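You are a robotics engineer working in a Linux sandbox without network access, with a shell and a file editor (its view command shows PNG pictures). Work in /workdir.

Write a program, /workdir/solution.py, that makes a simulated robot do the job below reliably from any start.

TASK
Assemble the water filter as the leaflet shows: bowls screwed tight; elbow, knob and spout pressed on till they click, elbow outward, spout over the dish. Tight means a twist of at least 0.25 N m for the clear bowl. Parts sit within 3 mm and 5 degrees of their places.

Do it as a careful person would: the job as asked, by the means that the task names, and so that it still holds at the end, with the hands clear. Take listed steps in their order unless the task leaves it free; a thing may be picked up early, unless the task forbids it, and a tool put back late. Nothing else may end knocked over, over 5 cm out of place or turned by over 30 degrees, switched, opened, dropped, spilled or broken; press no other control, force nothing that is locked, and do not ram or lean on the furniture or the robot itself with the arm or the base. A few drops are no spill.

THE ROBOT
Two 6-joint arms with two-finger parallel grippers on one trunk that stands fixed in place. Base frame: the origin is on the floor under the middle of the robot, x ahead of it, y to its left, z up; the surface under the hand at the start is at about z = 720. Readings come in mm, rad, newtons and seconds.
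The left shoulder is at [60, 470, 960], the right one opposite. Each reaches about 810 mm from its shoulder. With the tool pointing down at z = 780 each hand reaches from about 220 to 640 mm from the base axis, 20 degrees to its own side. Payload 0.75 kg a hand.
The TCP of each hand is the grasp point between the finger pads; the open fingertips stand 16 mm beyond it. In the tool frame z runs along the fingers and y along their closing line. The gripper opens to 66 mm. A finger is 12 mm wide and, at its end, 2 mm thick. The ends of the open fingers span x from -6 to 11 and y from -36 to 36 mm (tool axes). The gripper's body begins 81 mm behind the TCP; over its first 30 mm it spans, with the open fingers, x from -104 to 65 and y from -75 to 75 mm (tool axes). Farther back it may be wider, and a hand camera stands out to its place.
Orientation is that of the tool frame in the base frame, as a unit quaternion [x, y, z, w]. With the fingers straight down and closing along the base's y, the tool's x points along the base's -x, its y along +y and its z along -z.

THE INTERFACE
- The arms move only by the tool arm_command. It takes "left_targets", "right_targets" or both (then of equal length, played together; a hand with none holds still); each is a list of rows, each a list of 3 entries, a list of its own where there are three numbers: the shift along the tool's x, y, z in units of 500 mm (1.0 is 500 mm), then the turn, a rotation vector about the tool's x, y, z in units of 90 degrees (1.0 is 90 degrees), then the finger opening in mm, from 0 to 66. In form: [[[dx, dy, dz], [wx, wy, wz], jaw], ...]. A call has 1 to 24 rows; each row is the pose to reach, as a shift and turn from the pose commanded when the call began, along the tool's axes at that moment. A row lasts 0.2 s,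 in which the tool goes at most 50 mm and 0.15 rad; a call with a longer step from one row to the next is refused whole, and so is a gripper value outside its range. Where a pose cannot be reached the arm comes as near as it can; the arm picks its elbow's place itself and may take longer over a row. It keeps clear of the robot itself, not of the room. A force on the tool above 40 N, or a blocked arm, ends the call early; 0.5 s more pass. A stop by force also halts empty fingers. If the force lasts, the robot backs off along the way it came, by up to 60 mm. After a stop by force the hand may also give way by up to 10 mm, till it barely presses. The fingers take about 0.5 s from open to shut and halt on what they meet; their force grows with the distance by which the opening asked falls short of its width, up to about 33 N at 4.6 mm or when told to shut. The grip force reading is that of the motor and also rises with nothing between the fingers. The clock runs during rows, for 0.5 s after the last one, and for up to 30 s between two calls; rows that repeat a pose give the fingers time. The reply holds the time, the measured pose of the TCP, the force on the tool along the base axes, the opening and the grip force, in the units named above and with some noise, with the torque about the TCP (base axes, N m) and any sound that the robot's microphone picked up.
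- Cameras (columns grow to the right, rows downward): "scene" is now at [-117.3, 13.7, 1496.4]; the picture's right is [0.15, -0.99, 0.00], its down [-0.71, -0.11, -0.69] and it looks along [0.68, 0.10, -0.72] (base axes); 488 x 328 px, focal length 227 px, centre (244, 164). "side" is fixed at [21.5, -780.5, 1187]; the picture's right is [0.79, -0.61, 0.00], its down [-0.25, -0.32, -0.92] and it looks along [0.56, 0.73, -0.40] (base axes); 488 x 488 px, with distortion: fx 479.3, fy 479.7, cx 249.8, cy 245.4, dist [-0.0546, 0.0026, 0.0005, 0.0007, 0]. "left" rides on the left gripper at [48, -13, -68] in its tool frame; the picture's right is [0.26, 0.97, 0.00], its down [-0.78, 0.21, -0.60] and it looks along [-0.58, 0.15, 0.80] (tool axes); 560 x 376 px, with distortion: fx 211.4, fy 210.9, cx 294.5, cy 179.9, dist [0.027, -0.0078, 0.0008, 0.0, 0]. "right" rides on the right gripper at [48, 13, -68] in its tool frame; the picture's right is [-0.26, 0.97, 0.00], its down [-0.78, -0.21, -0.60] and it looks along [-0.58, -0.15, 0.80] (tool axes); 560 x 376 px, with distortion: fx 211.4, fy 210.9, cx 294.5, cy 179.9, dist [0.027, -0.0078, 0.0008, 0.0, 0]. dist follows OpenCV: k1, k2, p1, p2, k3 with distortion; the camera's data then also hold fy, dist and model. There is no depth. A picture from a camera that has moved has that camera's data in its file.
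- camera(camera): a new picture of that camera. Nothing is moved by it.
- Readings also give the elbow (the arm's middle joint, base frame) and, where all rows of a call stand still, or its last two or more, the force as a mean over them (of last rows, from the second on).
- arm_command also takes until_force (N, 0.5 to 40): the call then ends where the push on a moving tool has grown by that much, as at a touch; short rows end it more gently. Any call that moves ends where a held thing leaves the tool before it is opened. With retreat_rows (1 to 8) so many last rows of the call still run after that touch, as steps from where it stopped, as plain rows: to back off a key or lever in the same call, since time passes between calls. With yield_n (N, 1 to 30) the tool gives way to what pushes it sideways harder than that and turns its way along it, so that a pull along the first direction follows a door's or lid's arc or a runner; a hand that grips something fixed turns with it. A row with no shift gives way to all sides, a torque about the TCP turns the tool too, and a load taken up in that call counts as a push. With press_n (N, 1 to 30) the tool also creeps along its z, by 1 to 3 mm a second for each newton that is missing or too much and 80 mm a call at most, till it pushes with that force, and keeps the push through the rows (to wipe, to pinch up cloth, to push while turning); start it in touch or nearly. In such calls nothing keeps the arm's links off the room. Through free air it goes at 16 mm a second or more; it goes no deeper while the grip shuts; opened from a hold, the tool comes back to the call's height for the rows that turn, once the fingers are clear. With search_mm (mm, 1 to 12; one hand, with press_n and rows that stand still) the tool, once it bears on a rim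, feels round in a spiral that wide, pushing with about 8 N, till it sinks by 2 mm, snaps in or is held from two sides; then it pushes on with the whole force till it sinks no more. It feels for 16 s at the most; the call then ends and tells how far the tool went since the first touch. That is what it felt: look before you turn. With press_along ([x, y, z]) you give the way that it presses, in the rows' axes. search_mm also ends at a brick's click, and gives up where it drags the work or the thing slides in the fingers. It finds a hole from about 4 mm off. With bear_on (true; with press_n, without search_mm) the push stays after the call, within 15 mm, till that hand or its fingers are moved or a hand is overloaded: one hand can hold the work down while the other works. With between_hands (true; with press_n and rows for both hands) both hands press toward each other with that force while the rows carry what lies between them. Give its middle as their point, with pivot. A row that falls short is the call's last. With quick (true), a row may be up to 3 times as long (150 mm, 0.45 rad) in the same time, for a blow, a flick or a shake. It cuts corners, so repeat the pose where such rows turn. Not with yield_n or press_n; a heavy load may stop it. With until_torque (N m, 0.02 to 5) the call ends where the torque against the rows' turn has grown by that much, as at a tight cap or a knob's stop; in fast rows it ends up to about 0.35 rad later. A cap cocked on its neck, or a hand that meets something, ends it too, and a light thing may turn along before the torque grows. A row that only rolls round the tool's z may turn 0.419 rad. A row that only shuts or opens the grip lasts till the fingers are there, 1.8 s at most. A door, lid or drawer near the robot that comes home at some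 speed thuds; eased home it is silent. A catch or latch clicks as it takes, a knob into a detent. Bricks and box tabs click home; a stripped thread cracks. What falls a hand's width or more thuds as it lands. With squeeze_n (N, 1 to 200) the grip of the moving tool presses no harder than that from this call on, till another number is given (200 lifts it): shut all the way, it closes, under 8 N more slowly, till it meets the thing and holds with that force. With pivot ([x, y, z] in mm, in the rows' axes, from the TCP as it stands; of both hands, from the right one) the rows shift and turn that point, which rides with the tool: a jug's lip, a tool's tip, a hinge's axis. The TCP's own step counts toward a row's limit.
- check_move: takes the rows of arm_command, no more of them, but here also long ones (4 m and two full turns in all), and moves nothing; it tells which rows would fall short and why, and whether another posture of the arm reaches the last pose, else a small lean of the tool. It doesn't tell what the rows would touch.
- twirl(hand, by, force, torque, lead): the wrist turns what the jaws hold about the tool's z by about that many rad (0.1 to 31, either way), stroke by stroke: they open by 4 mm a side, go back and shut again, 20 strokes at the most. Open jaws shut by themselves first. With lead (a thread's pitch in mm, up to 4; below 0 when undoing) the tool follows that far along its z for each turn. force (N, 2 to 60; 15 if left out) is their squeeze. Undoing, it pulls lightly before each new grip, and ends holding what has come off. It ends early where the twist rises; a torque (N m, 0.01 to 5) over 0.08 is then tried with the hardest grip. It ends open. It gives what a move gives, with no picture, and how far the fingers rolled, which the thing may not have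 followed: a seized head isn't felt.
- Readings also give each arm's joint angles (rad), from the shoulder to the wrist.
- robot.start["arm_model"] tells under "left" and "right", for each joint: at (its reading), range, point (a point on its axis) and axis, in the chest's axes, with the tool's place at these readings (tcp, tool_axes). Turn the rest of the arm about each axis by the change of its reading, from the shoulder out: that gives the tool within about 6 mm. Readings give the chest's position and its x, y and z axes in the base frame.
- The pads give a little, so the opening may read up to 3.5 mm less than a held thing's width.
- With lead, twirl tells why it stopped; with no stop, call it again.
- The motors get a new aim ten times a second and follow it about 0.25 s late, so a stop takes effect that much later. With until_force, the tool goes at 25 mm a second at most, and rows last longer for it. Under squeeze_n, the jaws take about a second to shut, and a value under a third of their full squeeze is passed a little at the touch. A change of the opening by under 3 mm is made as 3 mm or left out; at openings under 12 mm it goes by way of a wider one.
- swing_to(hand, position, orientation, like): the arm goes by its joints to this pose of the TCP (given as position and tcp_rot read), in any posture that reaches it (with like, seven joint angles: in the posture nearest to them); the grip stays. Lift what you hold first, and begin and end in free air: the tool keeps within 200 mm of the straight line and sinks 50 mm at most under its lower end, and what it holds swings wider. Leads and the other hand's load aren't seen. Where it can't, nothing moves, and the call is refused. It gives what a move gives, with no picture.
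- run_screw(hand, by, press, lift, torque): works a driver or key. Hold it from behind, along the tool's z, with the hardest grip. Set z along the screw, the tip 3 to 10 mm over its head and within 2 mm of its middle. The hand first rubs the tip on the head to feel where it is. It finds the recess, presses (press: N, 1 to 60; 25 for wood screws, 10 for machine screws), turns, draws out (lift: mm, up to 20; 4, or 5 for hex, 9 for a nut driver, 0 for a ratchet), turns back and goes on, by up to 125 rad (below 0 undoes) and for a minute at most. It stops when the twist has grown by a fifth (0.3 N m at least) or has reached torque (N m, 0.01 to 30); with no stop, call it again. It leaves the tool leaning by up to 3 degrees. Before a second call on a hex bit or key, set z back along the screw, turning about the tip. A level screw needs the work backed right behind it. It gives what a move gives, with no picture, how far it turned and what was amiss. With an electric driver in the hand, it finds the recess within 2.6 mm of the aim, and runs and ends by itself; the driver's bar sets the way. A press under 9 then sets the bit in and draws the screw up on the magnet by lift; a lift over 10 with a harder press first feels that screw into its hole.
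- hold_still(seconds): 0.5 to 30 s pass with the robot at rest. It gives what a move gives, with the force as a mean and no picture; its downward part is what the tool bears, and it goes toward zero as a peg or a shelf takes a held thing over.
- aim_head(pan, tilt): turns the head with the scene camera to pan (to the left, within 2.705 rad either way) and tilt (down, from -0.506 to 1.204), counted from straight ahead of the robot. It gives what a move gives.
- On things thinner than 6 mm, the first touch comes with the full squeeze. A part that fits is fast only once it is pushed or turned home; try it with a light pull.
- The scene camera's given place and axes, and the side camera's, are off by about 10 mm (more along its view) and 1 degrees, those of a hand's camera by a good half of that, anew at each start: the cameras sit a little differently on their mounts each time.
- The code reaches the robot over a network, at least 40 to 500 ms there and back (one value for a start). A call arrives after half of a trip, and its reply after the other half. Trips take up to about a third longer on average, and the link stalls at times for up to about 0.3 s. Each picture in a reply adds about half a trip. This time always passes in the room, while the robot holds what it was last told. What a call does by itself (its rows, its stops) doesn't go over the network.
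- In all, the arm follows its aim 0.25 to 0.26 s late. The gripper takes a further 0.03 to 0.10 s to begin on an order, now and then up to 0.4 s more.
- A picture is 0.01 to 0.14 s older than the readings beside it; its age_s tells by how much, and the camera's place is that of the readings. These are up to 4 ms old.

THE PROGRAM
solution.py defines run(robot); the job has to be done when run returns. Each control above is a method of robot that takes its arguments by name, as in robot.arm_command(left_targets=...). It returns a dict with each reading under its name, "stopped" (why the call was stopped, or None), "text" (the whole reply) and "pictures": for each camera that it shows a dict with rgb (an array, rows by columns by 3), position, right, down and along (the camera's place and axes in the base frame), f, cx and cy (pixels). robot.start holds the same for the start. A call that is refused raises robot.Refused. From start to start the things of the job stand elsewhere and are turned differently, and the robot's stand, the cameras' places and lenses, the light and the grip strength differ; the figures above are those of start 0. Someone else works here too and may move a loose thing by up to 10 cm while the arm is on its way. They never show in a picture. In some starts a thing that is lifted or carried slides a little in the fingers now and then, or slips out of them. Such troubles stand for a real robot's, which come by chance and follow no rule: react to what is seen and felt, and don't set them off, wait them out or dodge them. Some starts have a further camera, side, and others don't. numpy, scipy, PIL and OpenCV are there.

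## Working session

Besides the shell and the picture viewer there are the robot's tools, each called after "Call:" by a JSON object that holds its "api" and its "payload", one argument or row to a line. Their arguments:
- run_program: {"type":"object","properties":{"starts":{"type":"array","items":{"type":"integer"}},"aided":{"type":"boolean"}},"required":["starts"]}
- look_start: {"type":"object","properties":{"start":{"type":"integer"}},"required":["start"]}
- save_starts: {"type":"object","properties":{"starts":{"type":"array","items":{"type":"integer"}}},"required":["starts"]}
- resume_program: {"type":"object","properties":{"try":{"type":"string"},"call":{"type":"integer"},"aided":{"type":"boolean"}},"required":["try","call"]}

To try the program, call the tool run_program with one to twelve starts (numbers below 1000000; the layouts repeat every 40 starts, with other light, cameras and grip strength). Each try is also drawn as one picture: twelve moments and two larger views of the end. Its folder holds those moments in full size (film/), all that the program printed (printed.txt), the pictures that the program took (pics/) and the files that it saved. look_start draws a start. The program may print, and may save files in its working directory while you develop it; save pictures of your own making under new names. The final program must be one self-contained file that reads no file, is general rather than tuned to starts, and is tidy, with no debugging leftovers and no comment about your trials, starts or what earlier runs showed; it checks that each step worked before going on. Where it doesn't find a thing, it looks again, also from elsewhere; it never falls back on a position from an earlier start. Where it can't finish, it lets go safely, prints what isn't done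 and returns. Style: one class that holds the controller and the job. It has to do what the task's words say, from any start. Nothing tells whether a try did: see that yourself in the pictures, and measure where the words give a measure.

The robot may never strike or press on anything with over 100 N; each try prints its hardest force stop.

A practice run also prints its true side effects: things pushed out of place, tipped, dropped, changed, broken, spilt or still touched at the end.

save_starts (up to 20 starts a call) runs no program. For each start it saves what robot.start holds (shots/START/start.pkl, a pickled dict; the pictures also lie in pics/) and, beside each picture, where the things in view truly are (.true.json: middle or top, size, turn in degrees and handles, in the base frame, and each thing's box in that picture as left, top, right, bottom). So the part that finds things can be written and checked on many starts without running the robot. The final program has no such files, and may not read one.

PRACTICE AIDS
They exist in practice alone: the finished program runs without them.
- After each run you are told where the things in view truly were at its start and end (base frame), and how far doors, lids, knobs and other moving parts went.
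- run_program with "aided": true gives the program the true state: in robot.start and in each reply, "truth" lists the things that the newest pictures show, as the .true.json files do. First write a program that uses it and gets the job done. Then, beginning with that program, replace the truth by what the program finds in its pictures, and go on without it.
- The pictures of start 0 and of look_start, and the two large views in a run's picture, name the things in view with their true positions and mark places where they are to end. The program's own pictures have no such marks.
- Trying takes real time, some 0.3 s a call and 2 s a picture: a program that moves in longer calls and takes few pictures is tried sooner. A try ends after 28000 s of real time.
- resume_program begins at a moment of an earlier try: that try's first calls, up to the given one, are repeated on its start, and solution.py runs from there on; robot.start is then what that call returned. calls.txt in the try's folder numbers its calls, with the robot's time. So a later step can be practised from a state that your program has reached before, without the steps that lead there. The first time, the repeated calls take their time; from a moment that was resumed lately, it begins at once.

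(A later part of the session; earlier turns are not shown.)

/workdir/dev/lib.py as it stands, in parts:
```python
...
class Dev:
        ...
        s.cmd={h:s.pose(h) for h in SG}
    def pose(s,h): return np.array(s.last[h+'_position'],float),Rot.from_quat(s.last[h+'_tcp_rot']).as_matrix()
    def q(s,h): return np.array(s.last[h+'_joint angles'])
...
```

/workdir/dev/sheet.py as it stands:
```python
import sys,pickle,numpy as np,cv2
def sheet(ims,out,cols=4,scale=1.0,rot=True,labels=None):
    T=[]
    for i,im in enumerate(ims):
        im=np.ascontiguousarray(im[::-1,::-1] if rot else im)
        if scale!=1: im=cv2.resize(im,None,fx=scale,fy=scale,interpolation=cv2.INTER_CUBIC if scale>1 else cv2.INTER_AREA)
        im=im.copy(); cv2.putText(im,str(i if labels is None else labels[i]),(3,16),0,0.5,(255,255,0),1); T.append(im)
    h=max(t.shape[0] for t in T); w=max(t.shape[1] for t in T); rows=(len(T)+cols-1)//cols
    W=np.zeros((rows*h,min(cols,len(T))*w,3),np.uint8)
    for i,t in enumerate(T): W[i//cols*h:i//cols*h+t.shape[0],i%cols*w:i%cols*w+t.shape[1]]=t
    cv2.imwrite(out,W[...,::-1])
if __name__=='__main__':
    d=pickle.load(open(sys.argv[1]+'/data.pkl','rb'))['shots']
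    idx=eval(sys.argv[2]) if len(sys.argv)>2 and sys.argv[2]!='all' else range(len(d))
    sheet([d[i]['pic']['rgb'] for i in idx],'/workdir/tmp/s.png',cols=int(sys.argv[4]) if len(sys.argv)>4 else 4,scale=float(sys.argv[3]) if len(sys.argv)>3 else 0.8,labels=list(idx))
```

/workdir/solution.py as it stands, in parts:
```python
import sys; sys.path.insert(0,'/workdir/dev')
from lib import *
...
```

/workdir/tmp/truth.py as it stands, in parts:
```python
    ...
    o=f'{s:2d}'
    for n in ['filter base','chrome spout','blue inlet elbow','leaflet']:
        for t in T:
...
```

View /workdir/tmp/s.png

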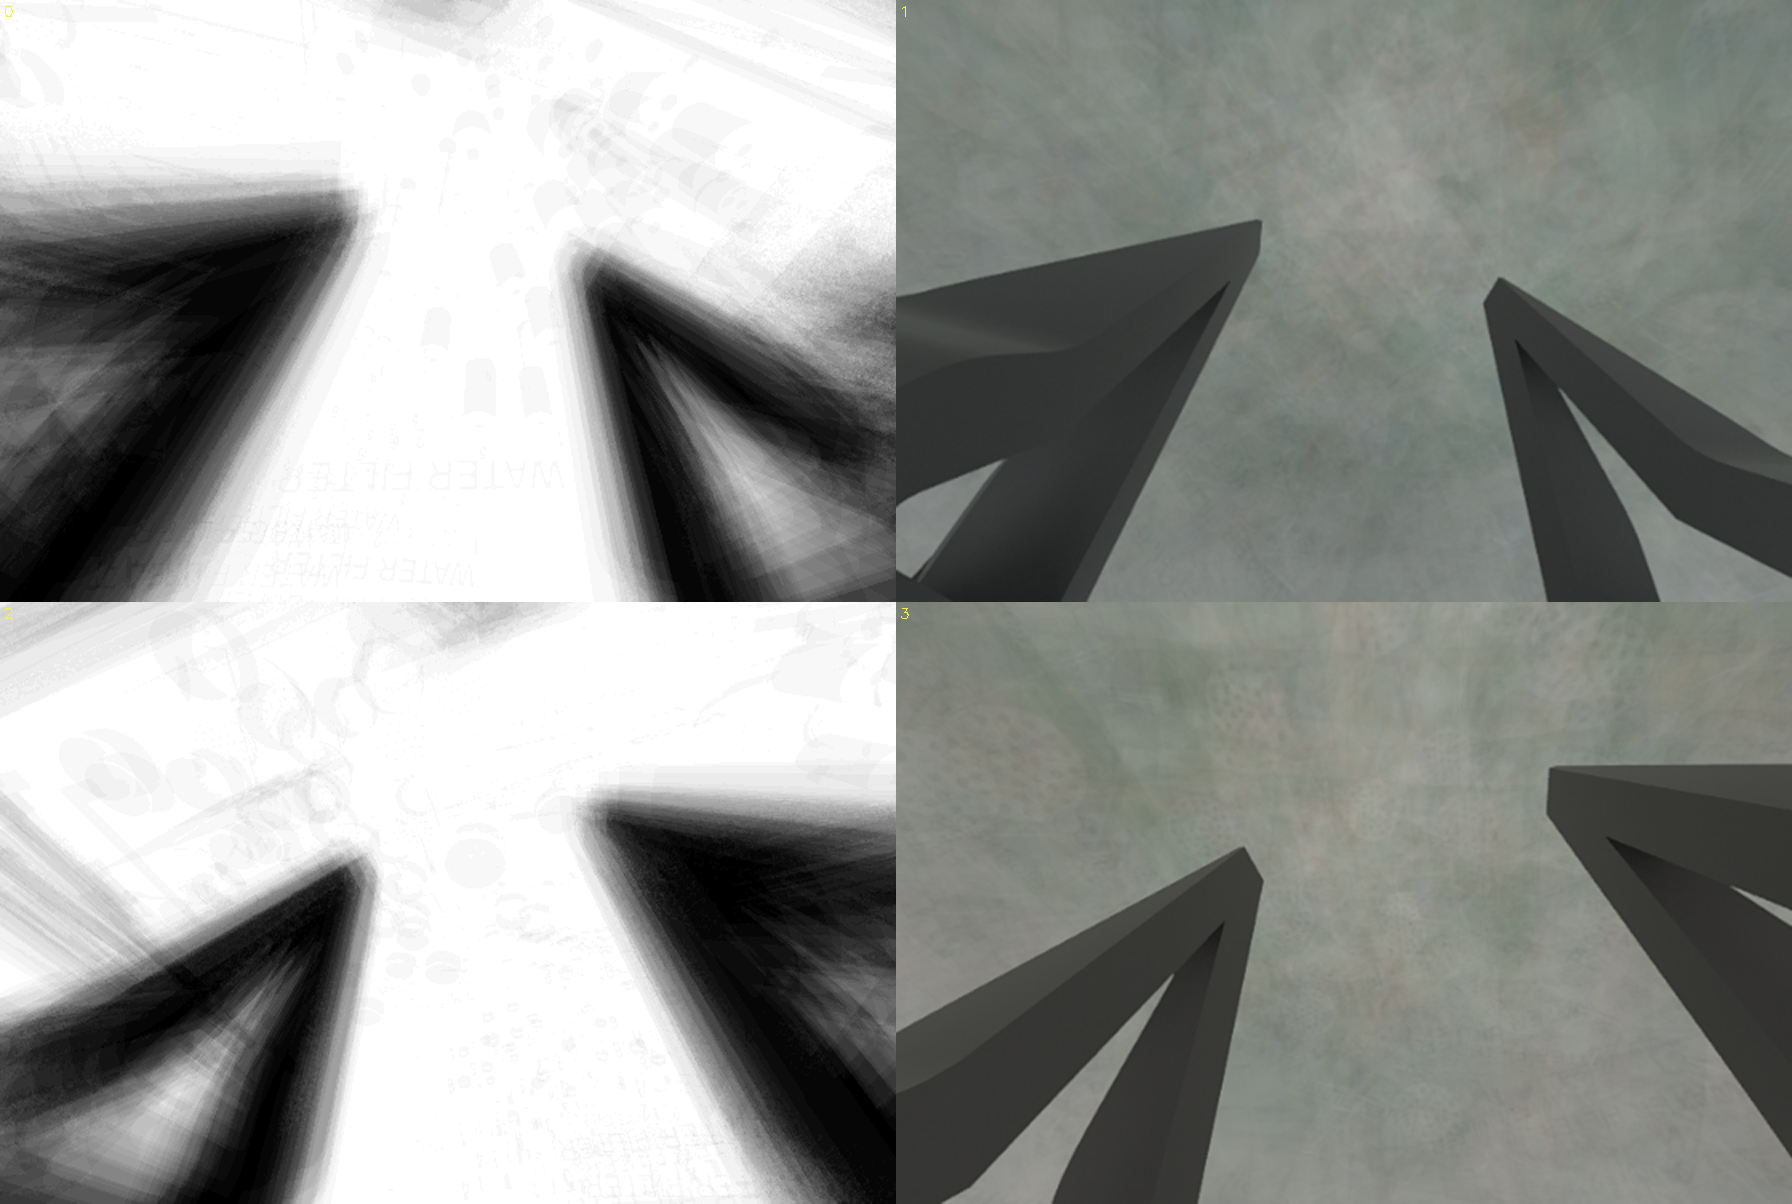

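```bash
cd /workdir; cat > tmp/z.py <<'E'
import sys; sys.path[:0]=['dev','tmp']
from sheet import *
import json
def table(rgb):
    x=rgb[::3,::3].reshape(-1,3).astype(np.float32)+1
    a=np.log(x[:,0]/x[:,1]); b=np.log(x[:,2]/x[:,1])
    m=(a+b<-0.35)&(a<-0.12)&(b<-0.05)&(x[:,1]>45)&(a>-0.8)
    return np.median(x[m],0),m.mean()
for s in range(0,40,3):
    d=pickle.load(open(f'shots/{s}/start.pkl','rb'))['pictures']
    print(s,*[f"{c}: {table(d[c]['rgb'])[0].astype(int)} {np.round(np.log(table(d[c]['rgb'])[0]/table(d[c]['rgb'])[0][1])[[0,2]],2)}" for c in('left','right','scene')])
d=pickle.load(open('runs/006_start6/data.pkl','rb'))['shots']
print([int(table(x['pic']['rgb'])[0][1]) for x in d]); print([int(x['pic']['rgb'].mean()) for x in d])
ims=[pickle.load(open(f'shots/{s}/start.pkl','rb'))['pictures']['left' if s%2 else 'right']['rgb'] for s in range(8,28)]
sheet(ims,'tmp/s.png',cols=5,scale=0.65)
E
python3 tmp/z.py
```

```text
0 left: [ 94 126 102] [-0.29 -0.21] right: [ 93 125 100] [-0.3  -0.22] scene: [ 90 119  94] [-0.28 -0.24]
3 left: [ 82 106  85] [-0.26 -0.22] right: [71 92 73] [-0.26 -0.23] scene: [ 87 113  84] [-0.26 -0.3 ]
6 left: [64 85 70] [-0.28 -0.19] right: [72 90 73] [-0.22 -0.21] scene: [ 81 109  89] [-0.3 -0.2]
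9 left: [101 132 108] [-0.27 -0.2 ] right: [131 166 134] [-0.24 -0.21] scene: [106 136 109] [-0.25 -0.22]
12 left: [ 85 113  91] [-0.28 -0.22] right: [ 79 100  82] [-0.24 -0.2 ] scene: [73 94 72] [-0.25 -0.27]
15 left: [ 84 105  82] [-0.22 -0.25] right: [ 66 101  88] [-0.43 -0.14] scene: [81 95 68] [-0.16 -0.33]
18 left: [126 173 142] [-0.32 -0.2 ] right: [113 150 121] [-0.28 -0.21] scene: [102 139 113] [-0.31 -0.21]
21 left: [ 83 106  80] [-0.24 -0.28] right: [72 94 72] [-0.27 -0.27] scene: [68 88 66] [-0.26 -0.29]
24 left: [110 137 104] [-0.22 -0.28] right: [ 94 118  92] [-0.23 -0.25] scene: [ 80 105  82] [-0.27 -0.25]
27 left: [ 85 110  85] [-0.26 -0.26] right: [67 84 65] [-0.23 -0.26] scene: [ 89 116  89] [-0.26 -0.26]
30 left: [ 90 116  93] [-0.25 -0.22] right: [ 86 116  94] [-0.3  -0.21] scene: [ 85 108  85] [-0.24 -0.24]
33 left: [ 85 107  83] [-0.23 -0.25] right: [79 98 77] [-0.22 -0.24] scene: [ 83 111  87] [-0.29 -0.24]
36 left: [ 95 117  95] [-0.21 -0.21] right: [ 84 109  90] [-0.26 -0.19] scene: [ 85 110  90] [-0.26 -0.2 ]
39 left: [71 91 72] [-0.25 -0.23] right: [ 76 101  81] [-0.28 -0.22] scene: [70 92 73] [-0.27 -0.23]
[90, 80, 82, 85, 76, 83, 82, 78, 71, 85, 79, 85, 81, 78, 79, 88, 90, 84, 82, 84, 88, 86, 84, 85, 93, 91, 90, 83, 87, 91, 87, 84, 83, 84, 86, 88, 89, 78, 94, 93, 87, 93, 97, 86, 89, 94, 86, 92, 88, 80, 86, 89, 89, 85, 83, 93, 85, 95, 84, 87, 88, 90, 89, 83, 86, 80, 87, 93, 84, 78, 96, 88]
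[79, 68, 70, 70, 55, 72, 62, 60, 66, 79, 65, 62, 66, 58, 60, 66, 64, 62, 63, 63, 60, 65, 65, 59, 64, 62, 59, 67, 63, 62, 59, 76, 70, 67, 63, 84, 76, 72, 88, 87, 87, 88, 94, 72, 71, 73, 61, 57, 64, 67, 53, 77, 85, 82, 84, 61, 76, 64, 77, 66, 64, 77, 67, 76, 71, 60, 82, 82, 67, 54, 73, 59]
```

View /workdir/tmp/s.png

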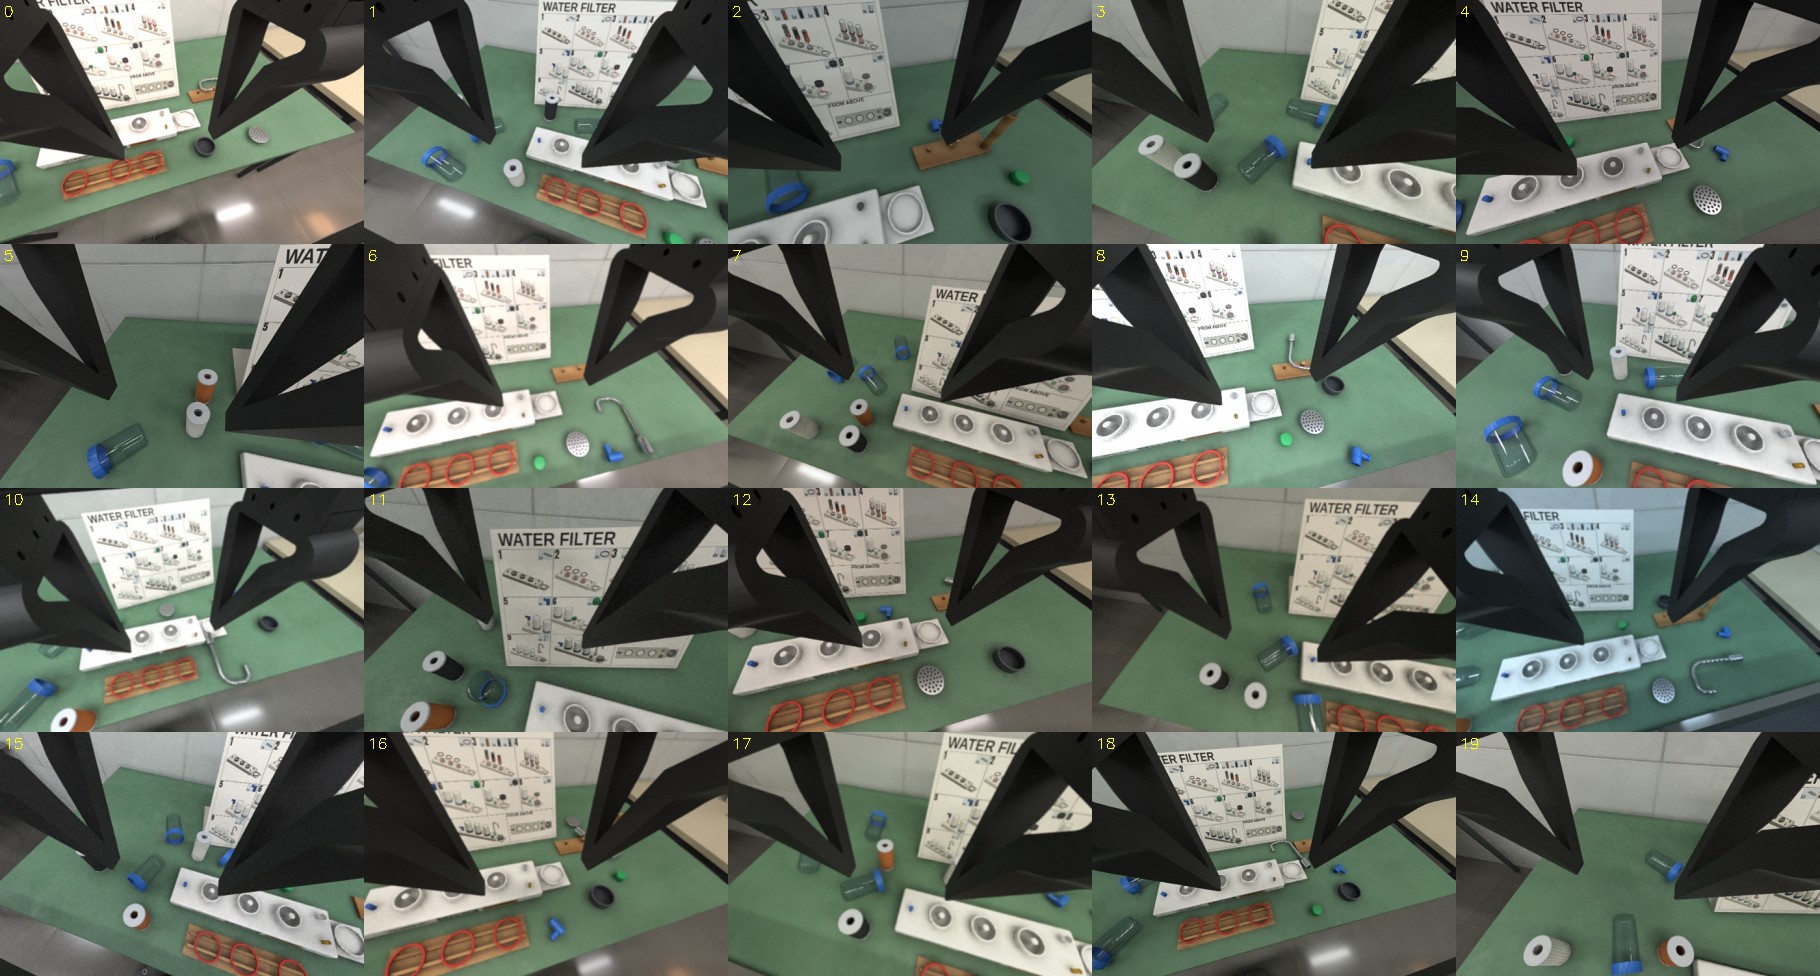

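```bash
cd /workdir; cat > dev/vis.py <<'E'
import numpy as np, cv2
from types import SimpleNamespace as NS
cv2.setNumThreads(1)
X,Y,Z=np.eye(3)
def unit(v):
    v=np.asarray(v,float); return v/np.maximum(np.linalg.norm(v,axis=-1,keepdims=True),1e-9)
def turn(w): return cv2.Rodrigues(np.asarray(w,float))[0]
def rotvec(R):
    from scipy.spatial.transform import Rotation
    return Rotation.from_matrix(R[:3,:3]).as_rotvec()
def pose(p=(0,0,0),R=None):
    T=np.eye(4); T[:3,3]=p
    if R is not None: T[:3,:3]=R
    return T
def inv(T): return pose(-T[:3,:3].T@T[:3,3],T[:3,:3].T)
def carry(T,P): return np.asarray(P,float)@T[:3,:3].T+T[:3,3]
def twist(x): return pose(x[:3],turn(x[3:]))
def untwist(T): return np.r_[T[:3,3],rotvec(T)]
def cross(a,b):
    return np.stack([a[...,1]*b[...,2]-a[...,2]*b[...,1],a[...,2]*b[...,0]-a[...,0]*b[...,2],a[...,0]*b[...,1]-a[...,1]*b[...,0]],-1)
def dot(a,b): return np.einsum('...i,...i',a,b)
# log brightness, red/green, blue/green, spread of brightness, spread of hue
COLOURS=dict(white=(0.6,0,0,0.4,0.15),shade=(-0.1,0,0,0.4,0.15),blue=(-0.1,-0.6,0.55,0.6,0.3),red=(-0.2,1.0,-0.1,0.6,0.35),
  orange=(-0.1,0.6,-0.5,0.6,0.3),black=(-1.1,0,0.03,0.5,0.2),green=(-0.35,-0.9,-0.55,0.6,0.3),grey=(0.25,0,0.03,0.6,0.14),
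  brass=(-0.2,0.25,-0.9,0.6,0.35),wood=(0,0.35,-0.42,0.5,0.2),chrome=(0.1,0,0,1.5,0.14),table=(-0.15,-0.235,-0.2,0.5,0.12),glass=(-0.2,-0.2,-0.08,0.5,0.1),finger=(-1.5,0,0,0.6,0.3))
NAMES=list(COLOURS); TONES=np.array(list(COLOURS.values()),np.float32)
def tone(rgb):
    l=np.log(rgb+0.08)
    return np.stack([np.log(rgb.mean(-1)+0.02),l[...,0]-l[...,1],l[...,2]-l[...,1]],-1)
def likeness(t,ref):
    d=((t[...,0]-ref[...,0])/ref[...,3])**2+((t[...,1]-ref[...,1])**2+(t[...,2]-ref[...,2])**2)/ref[...,4]**2
    return 1/(1+0.25*d*d+0.5*d)
def shape(rounds=(),boxes=(),tubes=(),step=3.0):
    """rounds: (foot, axis, length, radius, bore, bevel, side colour, cap colour, ends); boxes: (low, high, bevel, colour); tubes: (points, radius, colour)"""
    rows,solids=[],[]
    def add(P,T,N1,N2,rad,c1,c2):
        P=np.asarray(P,float); b=lambda v:np.broadcast_to(v,P.shape)
        rows.append(np.c_[P,b(T),b(N1),b(N2),np.tile([rad,NAMES.index(c1),NAMES.index(c2),len(rows)],(len(P),1))])
    along=lambda n:((np.arange(max(1,round(n/step)))+0.5)/max(1,round(n/step)))[:,None]
    for foot,axis,length,r,bore,bevel,side,cap,ends in rounds:
        foot,axis=np.array(foot,float),unit(axis); u=unit(np.cross(axis,X if abs(axis[0])<0.9 else Y))
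        a=2*np.pi*along(max(6.3*r,12*step)); out=np.cos(a)*u+np.sin(a)*np.cross(axis,u); T=np.cross(axis,out)
        solids.append(np.r_[foot,axis,length,r,bore])
        if 's' in ends: add(foot+axis*length*along(length),axis,0,0,r,side,side)
        for key,at,up in(('f',0,-axis),('t',length,axis)):
            if key in ends: add(foot+axis*at-up*bevel+out*(r-bevel),T,up,out,bevel,cap,side)
            if key.upper() in ends: add(foot+axis*at+out*bore,T,up,-out,0,cap,'shade' if cap=='white' else 'black')
    for low,high,bevel,colour in boxes:
        low,high=np.array(low,float)+bevel,np.array(high,float)-bevel
        for i in range(3):
            e,f,g=np.roll(np.eye(3),-i,0)
            for s in(0,1):
                for t in(0,1):
                    add(low+(high-low)*(s*f+t*g+e*along((high-low)[i]/2)),e,f*(2*s-1),g*(2*t-1),bevel,colour,colour)
    for points,r,colour in tubes:
        for a,b in zip(points,points[1:]):
            n=np.linalg.norm(b-a); add(a+(b-a)*along(n),(b-a)/n,0,0,r,colour,colour); solids.append(np.r_[a,(b-a)/n,n,r,0])
    A=np.concatenate(rows)
    return NS(P=A[:,:3],T=A[:,3:6],N1=A[:,6:9],N2=A[:,9:12],rad=A[:,12:13],c1=A[:,13].astype(int),c2=A[:,14].astype(int),part=A[:,15].astype(int),
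              solids=np.array(solids).reshape(-1,9),boxes=np.array([[np.add(b[0],0.4*b[2]),np.subtract(b[1],0.4*b[2])] for b in boxes]).reshape(-1,2,3))
def hidden(S,eye,P,grow=-0.3):
    d=P-eye; n=np.linalg.norm(d,axis=1,keepdims=True); d=d/n; far=n-0.7; out=np.zeros(len(P),bool)
    if len(S.solids):
        foot,axis,length,r,bore=S.solids[:,:3],S.solids[:,3:6],*S.solids[:,6:].T
        o=eye-foot; oz=dot(o,axis); dz=d@axis.T+1e-9
        a=np.maximum(1-dz*dz,1e-9); b=(d@o.T-dz*oz)/a; c=(dot(o,o)-oz*oz)
        half=lambda r:np.sqrt(np.maximum(b*b-(c-r*r)/a,0))
        t0,t1=(-grow-oz)/dz,(length+grow-oz)/dz; h=half(r+grow); k=half(np.maximum(bore-grow,0)*(bore>0))
        lo=np.maximum(np.maximum(np.minimum(t0,t1),-b-h),0); hi=np.minimum(np.minimum(np.maximum(t0,t1),-b+h),far)
        out|=(hi-lo-np.maximum(np.minimum(hi,-b+k)-np.maximum(lo,-b-k),0)>0.05).any(1)
    for low,high in S.boxes:
        t0,t1=(low-grow-eye)/(d+1e-9),(high+grow-eye)/(d+1e-9)
        out|=np.minimum(np.maximum(t0,t1).min(1),far[:,0])>np.maximum(np.minimum(t0,t1).max(1),0)
    return out
def contour(S,eye,keep=None):
    v=eye-S.P; v=v-S.T*dot(v,S.T)[:,None]; far=np.linalg.norm(v,axis=1,keepdims=True)+1e-9; v=v/far
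    s=np.minimum(S.rad/far,1); w=cross(S.T,v)*np.sqrt(1-s*s); f1,f2=dot(v,S.N1)>0,dot(v,S.N2)>0
    n=np.concatenate([s*v+w,s*v-w,unit(S.N1+S.N2)]); N=len(v); rep=lambda a:np.concatenate([a,a,a])
    P=rep(S.P)+n*rep(S.rad); out=n.copy(); out[2*N:]=S.N2-S.N1
    colour=np.concatenate([np.where(f1,S.c1,S.c2)]*2+[S.c1])
    if keep is None:
        ok=(dot(n,rep(S.N1))>=0)&(dot(n,rep(S.N2))>=0); ok[2*N:]=(dot(v,S.N1)>0.1)&(dot(v,S.N2)>0.1)&(S.c1!=S.c2)
        keep=np.flatnonzero(ok); keep=keep[~hidden(S,eye,P[keep])]
    return NS(P=P[keep],T=S.T[keep%N],out=out[keep],colour=colour[keep],keep=keep,part=S.part[keep%N])
def table_colour(rgb):
    x=rgb[::3,::3].reshape(-1,3).astype(np.float32)+1; a,b=np.log(x[:,0]/x[:,1]),np.log(x[:,2]/x[:,1])
    m=(a+b<-0.33)&(a<-0.1)&(b<-0.05)&(x[:,1]>45)&(a>-0.7)
    return np.median(x[m],0) if m.mean()>0.02 else None
def make_view(pic,white=None):
    white=table_colour(pic['rgb']) if white is None else white
    rgb=cv2.GaussianBlur(pic['rgb'].astype(np.float32),(0,0),0.6)*np.float32([0.77,1,0.8]/white)
    return NS(rgb=rgb,f=np.array([pic['f'],pic.get('fy',pic['f'])]),c=np.array([pic['cx'],pic['cy']]),dist=pic.get('dist',np.zeros(5)),
              T=pose(pic['position'],np.linalg.svd(np.array([pic['right'],pic['down'],pic['along']]).T)[0]@np.linalg.svd(np.array([pic['right'],pic['down'],pic['along']]).T)[2]),free=np.ones(rgb.shape[:2],np.float32))
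HALF=0.5
def project(V,Q):
    z=np.maximum(Q[...,2],1.0); x,y=Q[...,0]/z,Q[...,1]/z; r=np.minimum(x*x+y*y,4); k1,k2,p1,p2,k3=V.dist; g=1+r*(k1+r*(k2+r*k3))
    return np.stack([x*g+2*p1*x*y+p2*(r+2*x*x),y*g+p1*(r+2*y*y)+2*p2*x*y],-1)*V.f+V.c-HALF
def sample(img,uv):
    uv=uv.astype(np.float32); flat=uv.reshape(-1,uv.shape[-2],2) if uv.ndim>2 else uv[None]
    return cv2.remap(img,flat,None,cv2.INTER_LINEAR).reshape(uv.shape[:-1]+img.shape[2:])
def find_edges(V,S,T,reach,others=()):
    """T: object in the camera's frame"""
    eye=inv(T)[:3,3]; C=contour(S,eye); Q=carry(T,C.P); uv=project(V,Q); R=T[:3,:3].T
    t=project(V,Q+0.1*C.T@R)-uv; size=np.linalg.norm(t,axis=1); n=unit(t[:,::-1]*[1,-1]); n*=np.sign(dot(n,project(V,Q+0.1*C.out@R)-uv))[:,None]
    ok=(Q[:,2]>15)&(uv>3).all(1)&(uv<np.array(V.rgb.shape[1::-1])-4).all(1)
    if ok.any(): ok&=sample(V.free,uv)>0.5
    for S2,T2 in others:
        i=np.flatnonzero(ok); back=inv(T2); ok[i]=~hidden(S2,back[:3,3],carry(back,Q[i]),1.0)
    E=NS(P=C.P[ok],n=n[ok],uv=uv[ok],keep=C.keep[ok],part=C.part[ok],colour=C.colour[ok],size=size[ok]*10,w=np.zeros(ok.sum()),at=uv[ok])
    if not ok.any(): return E
    s=np.arange(-reach-2,reach+3.); pts=E.uv[:,None]+s[:,None]*E.n[:,None]
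    rgb=sample(V.rgb,pts); like=likeness(tone(rgb),TONES[E.colour][:,None]); free=sample(V.free,pts)>0.99
    grad=np.linalg.norm(rgb[:,2:]-rgb[:,:-2],axis=2); g0,g1,g2=grad[:,:-2],grad[:,1:-1],grad[:,2:]
    gate=np.maximum(like[:,:-4],like[:,1:-3])-np.minimum(like[:,4:],like[:,3:-1])
    score=np.clip(gate*3,0,1)*np.minimum(g1/0.25,1)*((g1>=g0)&(g1>g2)&free[:,:-4]&free[:,4:])
    k=np.argmax(score*np.exp(-0.5*(s[2:-2]/(0.7*reach+0.5))**2),1); i=np.arange(len(k))
    off=s[2:-2][k]+0.5*(g0-g2)[i,k]/np.minimum((g0-2*g1+g2)[i,k],-1e-6)*(score[i,k]>0)
    E.at=E.uv+off[:,None]*E.n; E.w=score[i,k]*(score[i,k]>0.1)
    return E
def equations(V,E,T):
    """residuals and their slopes to a twist of the object about the camera"""
    Q=carry(T,E.P); uv=project(V,Q); r=dot(E.n,E.at-uv)
    g=np.stack([dot(E.n,project(V,Q+0.01*e)-uv)*100 for e in np.eye(3)],1)
    return r,g,Q
def fit(V,S,T,info,reaches=(12,8,5,3,2),others=(),T0=None):
    """info: 6x6 prior information on the twist in the object's frame"""
    T0=T if T0 is None else T0
    for reach in reaches:
        E=find_edges(V,S,T,reach,others)
        if (E.w>0).sum()<6: return NS(T=T,E=E,good=0.0,count=0,info=info,rms=9.)
        for scale in(0.6*reach,0.3*reach,0.25*reach):
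            r,g,Q=equations(V,E,T); g=g@T[:3,:3]; J=np.c_[g,cross(E.P,g)]
            w=E.w*np.minimum(E.size/1.5,1)/(1+(r/scale)**2)**2/(0.7+0.15*reach)**2
            H=(J.T*w)@J
            T=T@twist(np.linalg.solve(H+info,(J.T*w)@r-info@untwist(inv(T0)@T)))
    r=equations(V,E,T)[0]; hit=(E.w>0)&(np.abs(r)<1.2); E.r=r
    return NS(T=T,E=E,good=hit.mean(),count=int(hit.sum()),info=H,rms=np.sqrt(np.mean(r[hit]**2)) if hit.any() else 9.)
def prior(mm,deg): return np.diag(1/np.r_[np.broadcast_to(mm,3),np.radians(np.broadcast_to(deg,3))]**2)
def draw(V,fits,scale=2,box=None,rot=False):
    im=cv2.resize(np.clip(V.rgb*120,0,255).astype(np.uint8),None,fx=scale,fy=scale,interpolation=cv2.INTER_CUBIC)
    for F in fits:
        E=F.E; uv=project(V,carry(F.T,E.P)); r=dot(E.n,E.at-uv)
        for p,w,e in zip(uv,E.w,r):
            cv2.circle(im,tuple(((p+0.5)*scale*16-8).astype(int)),8 if scale<3 else 16,(255,255,0) if w>0 and abs(e)<1.2 else (255,0,255),-1,cv2.LINE_AA,4)
    if box is not None:
        x,y,w,h=box; x=int(np.clip(x,0,V.rgb.shape[1]-w)); y=int(np.clip(y,0,V.rgb.shape[0]-h)); im=im[int(y*scale):int((y+h)*scale),int(x*scale):int((x+w)*scale)]
    return im
E
cat > dev/models.py <<'E'
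from vis import *
BASE=dict(y0=-146.5,top=28.,bev=2.5,n1=128.,n2=38.,n3=-52.,nx=0.,nr=24.5,nb=21.7,nh=45.,sr=6.5,sh=52.,ey=200.,ex=0.,er=4.5,eh=42.,ky=-120.,kx=-28.,kr=4.,kh=42.,py=-120.,px=26.,pr=6.5,ph=44.,tw=38.,th=6.,dy=-190.,dr=32.,db=29.,dh=12.,w=50.,y1=223.5,y2=-223.5)
def base_shape(p):
    p=NS(**p); R=[]
    for y in(p.n1,p.n2,p.n3):
        R+=[((p.nx,y,p.top),Z,p.nh-p.top,p.nr,p.nb,0,'white','white','T'),((p.nx,y,p.top),Z,p.sh-p.top,p.sr,0,0,'shade','white','t')]
    R+=[((p.ex,p.ey,p.top),Z,p.eh-p.top,p.er,0,0.7,'blue','blue','st'),((p.kx,p.ky,p.top),Z,p.kh-p.top,p.kr,0,0.7,'brass','brass','st'),((p.px,p.py,p.top),Z,p.ph-p.top,p.pr,0,0.7,'shade','shade','st'),
        ((0,p.dy,p.th),Z,p.dh-p.th,p.dr,p.db,0,'white','white','T')]
    return shape(R,[((-p.w,p.y0,0),(p.w,p.y1,p.top),p.bev,'white'),((-p.tw,p.y2,0),(p.tw,p.y0+3,p.th),1.0,'white')])
E
cat > tmp/z.py <<'E'
import sys,time; sys.path[:0]=['dev','tmp']
from sheet import *
from models import *
d=pickle.load(open('runs/006_start6/data.pkl','rb'))['shots']
S=base_shape(BASE); ims=[]
for x in d[::6]:
    V=make_view(x['pic']); V.free=1-cv2.dilate((V.rgb.max(-1)<0.45).astype(np.float32),np.ones((3,3)))*(np.arange(376)>80)[:,None].astype(np.float32)
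    T=inv(V.T)@pose([425,-48,720]); t=time.time()
    F=fit(V,S,T,prior(15,4),(30,20,12,8,5,3,2)); print(round(time.time()-t,3),round(F.good,2),F.count,round(F.rms,2))
    ims.append(draw(V,[F],1))
sheet(ims,'tmp/s.png',cols=3,rot=False)
E
python3 tmp/z.py
```

```text
0.37 0.33 157 0.45
0.023 0.77 154 0.38
0.021 0.65 102 0.46
0.028 0.65 223 0.59
0.025 0.94 251 0.37
0.021 0.72 88 0.45
0.027 0.59 196 0.56
0.028 0.53 159 0.47
0.025 0.75 281 0.54
0.023 0.66 188 0.62
0.028 0.67 270 0.46
0.028 0.28 137 0.31
```

View /workdir/tmp/s.png

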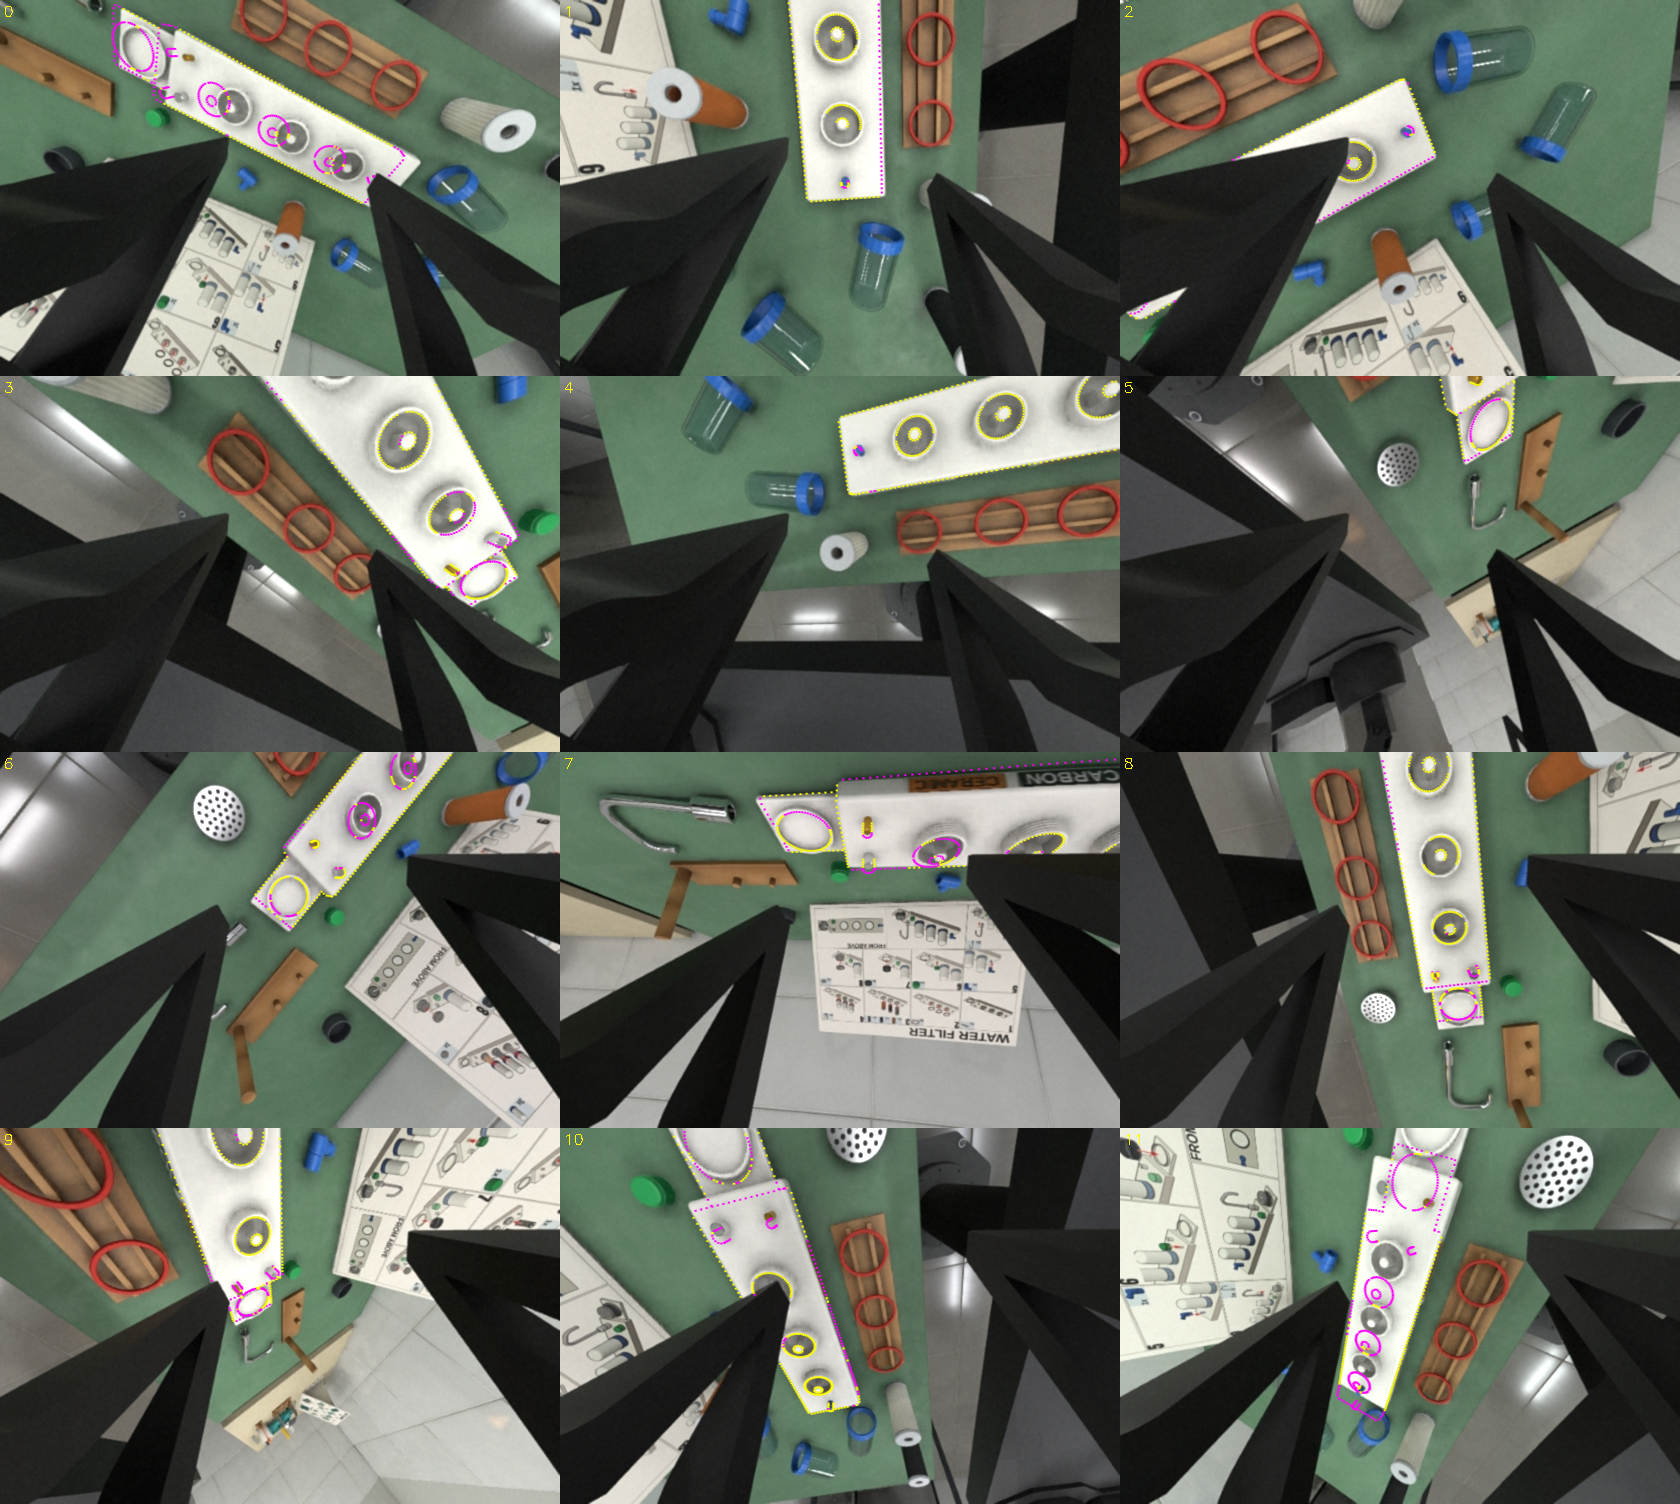

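```bash
cd /workdir; cat > dev/calib_base.py <<'E'
import sys,time,pickle; sys.path[:0]=['/workdir/dev']
from sheet import sheet
from models import *
import vis
views=[]
for run in('006_start6','006_start22','006_start13'):
    D=pickle.load(open(f'runs/{run}/data.pkl','rb')); B=[t for t in D['start']['truth'] if t['name']=='filter base'][0]['centre']
    for x in D['shots']:
        V=make_view(x['pic']); V.free=1-cv2.dilate((V.rgb.max(-1)<0.45).astype(np.float32),np.ones((3,3)))*(np.arange(376)>80)[:,None].astype(np.float32)
        V.B=pose([B[0],B[1],720]); V.run=run; V.hand=x['cam']; V.reply={k:v for k,v in x['reply'].items() if k not in('text','truth')}; V.cmd=x['cmd'][x['cam']]; views.append(V)
    del D
p=dict(BASE); S=base_shape(p)
for V in views:
    T=inv(V.T)@V.B
    V.F=max((fit(V,S,T@pose([0,dy,0]),prior(15,4),(24,16,10,6,4,2)) for dy in(0,-22,22,-45,45)),key=lambda F:F.count)
names=[k for k in p if k not in('y1','y2','nx')]
def ba(p,views,reach):
    S=base_shape(p); Sk=[base_shape({**p,k:p[k]+0.001}) for k in names]; n=len(names); H=np.eye(n)/3**2; b=np.zeros(n); rs=[]
    for V in views:
        V.F=F=fit(V,S,V.F.T,prior(50,10),(reach,2))
        if F.good<0.5 or F.count<100: continue
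        E=find_edges(V,S,F.T,reach); r,g,Q=equations(V,E,F.T); g=g@F.T[:3,:3]; J=np.c_[g,cross(E.P,g)]
        eye=inv(F.T)[:3,3]; K=np.stack([dot(g,contour(s,eye,E.keep).P-E.P)*1000 if len(s.P)==len(S.P) else 0*r for s in Sk],1)
        w=E.w*np.minimum(E.size/1.5,1)/(1+(r/(0.4*reach))**2)**2
        A=(J.T*w)@J; C=(J.T*w)@K; H+=(K.T*w)@K-C.T@np.linalg.solve(A,C); b+=(K.T*w)@r-C.T@np.linalg.solve(A,(J.T*w)@r); rs.append((F.good,F.rms))
    d=np.linalg.solve(H,b); print(len(rs),np.mean(rs,0).round(3),np.abs(d).max().round(2))
    return {**p,**{k:p[k]+x for k,x in zip(names,d)}},np.sqrt(np.diag(np.linalg.inv(H)))
for reach in(6,6,6,5,5,4,4,3,3,3,2,2): p,sd=ba(p,views,reach)
print({k:(round(p[k],2),round(s,2)) for k,s in zip(names,sd)}.__repr__().replace('np.float64',''))
S=base_shape(p)
for V in views:
    T=inv(V.T)@V.B
    V.F=max([fit(V,S,V.F.T,prior(50,10),(3,2))]+[fit(V,S,fit(V,S,T@pose([0,dy,0]),prior(15,4),(24,16,10,6,4,2)).T,prior(50,10),(3,2)) for dy in(0,-22,22,-45,45)],key=lambda F:F.count)
pickle.dump([dict(run=V.run,hand=V.hand,reply=V.reply,cmd=V.cmd,Tread=V.T,B=V.B,T=V.F.T,info=V.F.info,good=V.F.good,count=V.F.count) for V in views],open('tmp/basefits.pkl','wb'))
print(np.round([V.F.good for V in views],2))
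sheet([draw(views[i],[views[i].F],2) for i in(18,42,54,60)],'tmp/s.png',cols=2,rot=False,scale=0.8)
E
time python3 dev/calib_base.py
```

```text
195 [0.748 0.458] 4.55
196 [0.804 0.408] 3.33
195 [0.822 0.375] 2.06
196 [0.829 0.346] 1.1
196 [0.834 0.329] 1.03
196 [0.838 0.327] 2.03
195 [0.841 0.322] 3.52
191 [0.846 0.321] 3.1
185 [0.868 0.317] 4.2
185 [0.878 0.299] 4.44
186 [0.878 0.293] 2.17
186 [0.878 0.289] 1.77
{'y0': ((-141.16), (0.23)), 'top': ((25.18), (0.53)), 'bev': ((19.2), (0.46)), 'n1': ((133.14), (0.12)), 'n2': ((46.43), (0.15)), 'n3': ((-40.29), (0.19)), 'nr': ((24.5), (3.0)), 'nb': ((20.91), (0.02)), 'nh': ((32.32), (0.29)), 'sr': ((5.87), (0.02)), 'sh': ((39.23), (0.29)), 'ey': ((197.88), (0.13)), 'ex': ((0.17), (0.1)), 'er': ((4.76), (0.07)), 'eh': ((31.0), (0.36)), 'ky': ((-113.12), (0.23)), 'kx': ((-27.78), (0.08)), 'kr': ((3.84), (0.07)), 'kh': ((30.81), (0.33)), 'py': ((-113.12), (0.23)), 'px': ((24.06), (0.11)), 'pr': ((6.29), (0.08)), 'ph': ((30.76), (0.36)), 'tw': ((39.09), (0.11)), 'th': ((-15.4), (2.81)), 'dy': ((-184.11), (0.22)), 'dr': ((32.0), (3.0)), 'db': ((30.7), (0.09)), 'dh': ((1.22), (0.31)), 'w': ((50.36), (0.05))}
[0.88 1.   0.93 0.99 0.98 1.   1.   1.   0.72 0.74 0.9  0.81 0.94 0.86
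 0.86 0.94 0.94 0.88 0.84 0.93 0.9  0.88 0.86 0.92 0.99 0.9  1.   0.91
 0.87 0.74 0.66 0.91 0.84 0.96 0.89 0.78 0.88 0.83 0.72 0.79 0.99 0.91
 0.71 0.87 0.89 0.8  0.84 0.78 0.91 0.9  0.97 0.7  0.94 0.92 0.83 0.85
 0.64 0.91 0.91 0.85 0.88 0.99 0.98 1.   0.91 0.77 0.89 0.9  0.95 0.78
 0.7  1.   0.85 0.86 0.66 0.84 0.9  0.78 0.71 0.66 0.38 0.98 0.85 0.99
 1.   1.   0.76 0.84 0.9  0.92 1.   0.95 0.75 0.86 0.81 0.9  0.92 0.81
 0.61 0.78 0.96 0.86 0.96 0.99 0.98 0.99 1.   1.   0.91 0.86 0.9  0.72
 0.87 0.89 0.85 0.81 0.8  0.86 0.91 0.85 0.71 0.73 0.93 0.93 0.9  0.86
 0.88 0.96 0.98 1.   0.91 0.69 0.92 0.77 0.98 0.86 0.87 0.92 0.97 0.85
 0.79 0.82 0.74 0.8  0.92 0.94 0.95 0.9  0.94 0.82 0.93 0.83 0.93 0.88
 0.86 0.96 0.85 0.87 0.98 0.95 0.9  0.86 0.84 0.93 0.9  0.8  0.88 0.96
 1.   0.92 0.9  1.   0.95 0.88 1.   1.   0.85 1.   0.99 0.86 0.89 0.88
 0.82 0.97 0.92 0.86 0.82 0.88 0.82 0.97 0.95 1.   0.89 0.77 0.92 0.7
 0.88 0.84 0.83 0.99 0.86 0.9  0.82 0.72 0.89 0.85 0.84 0.78 0.81 0.83
 0.86 0.79 0.82 0.87 0.69 0.78]
real	1m33.808s
user	1m31.313s
sys	0m1.092s
```

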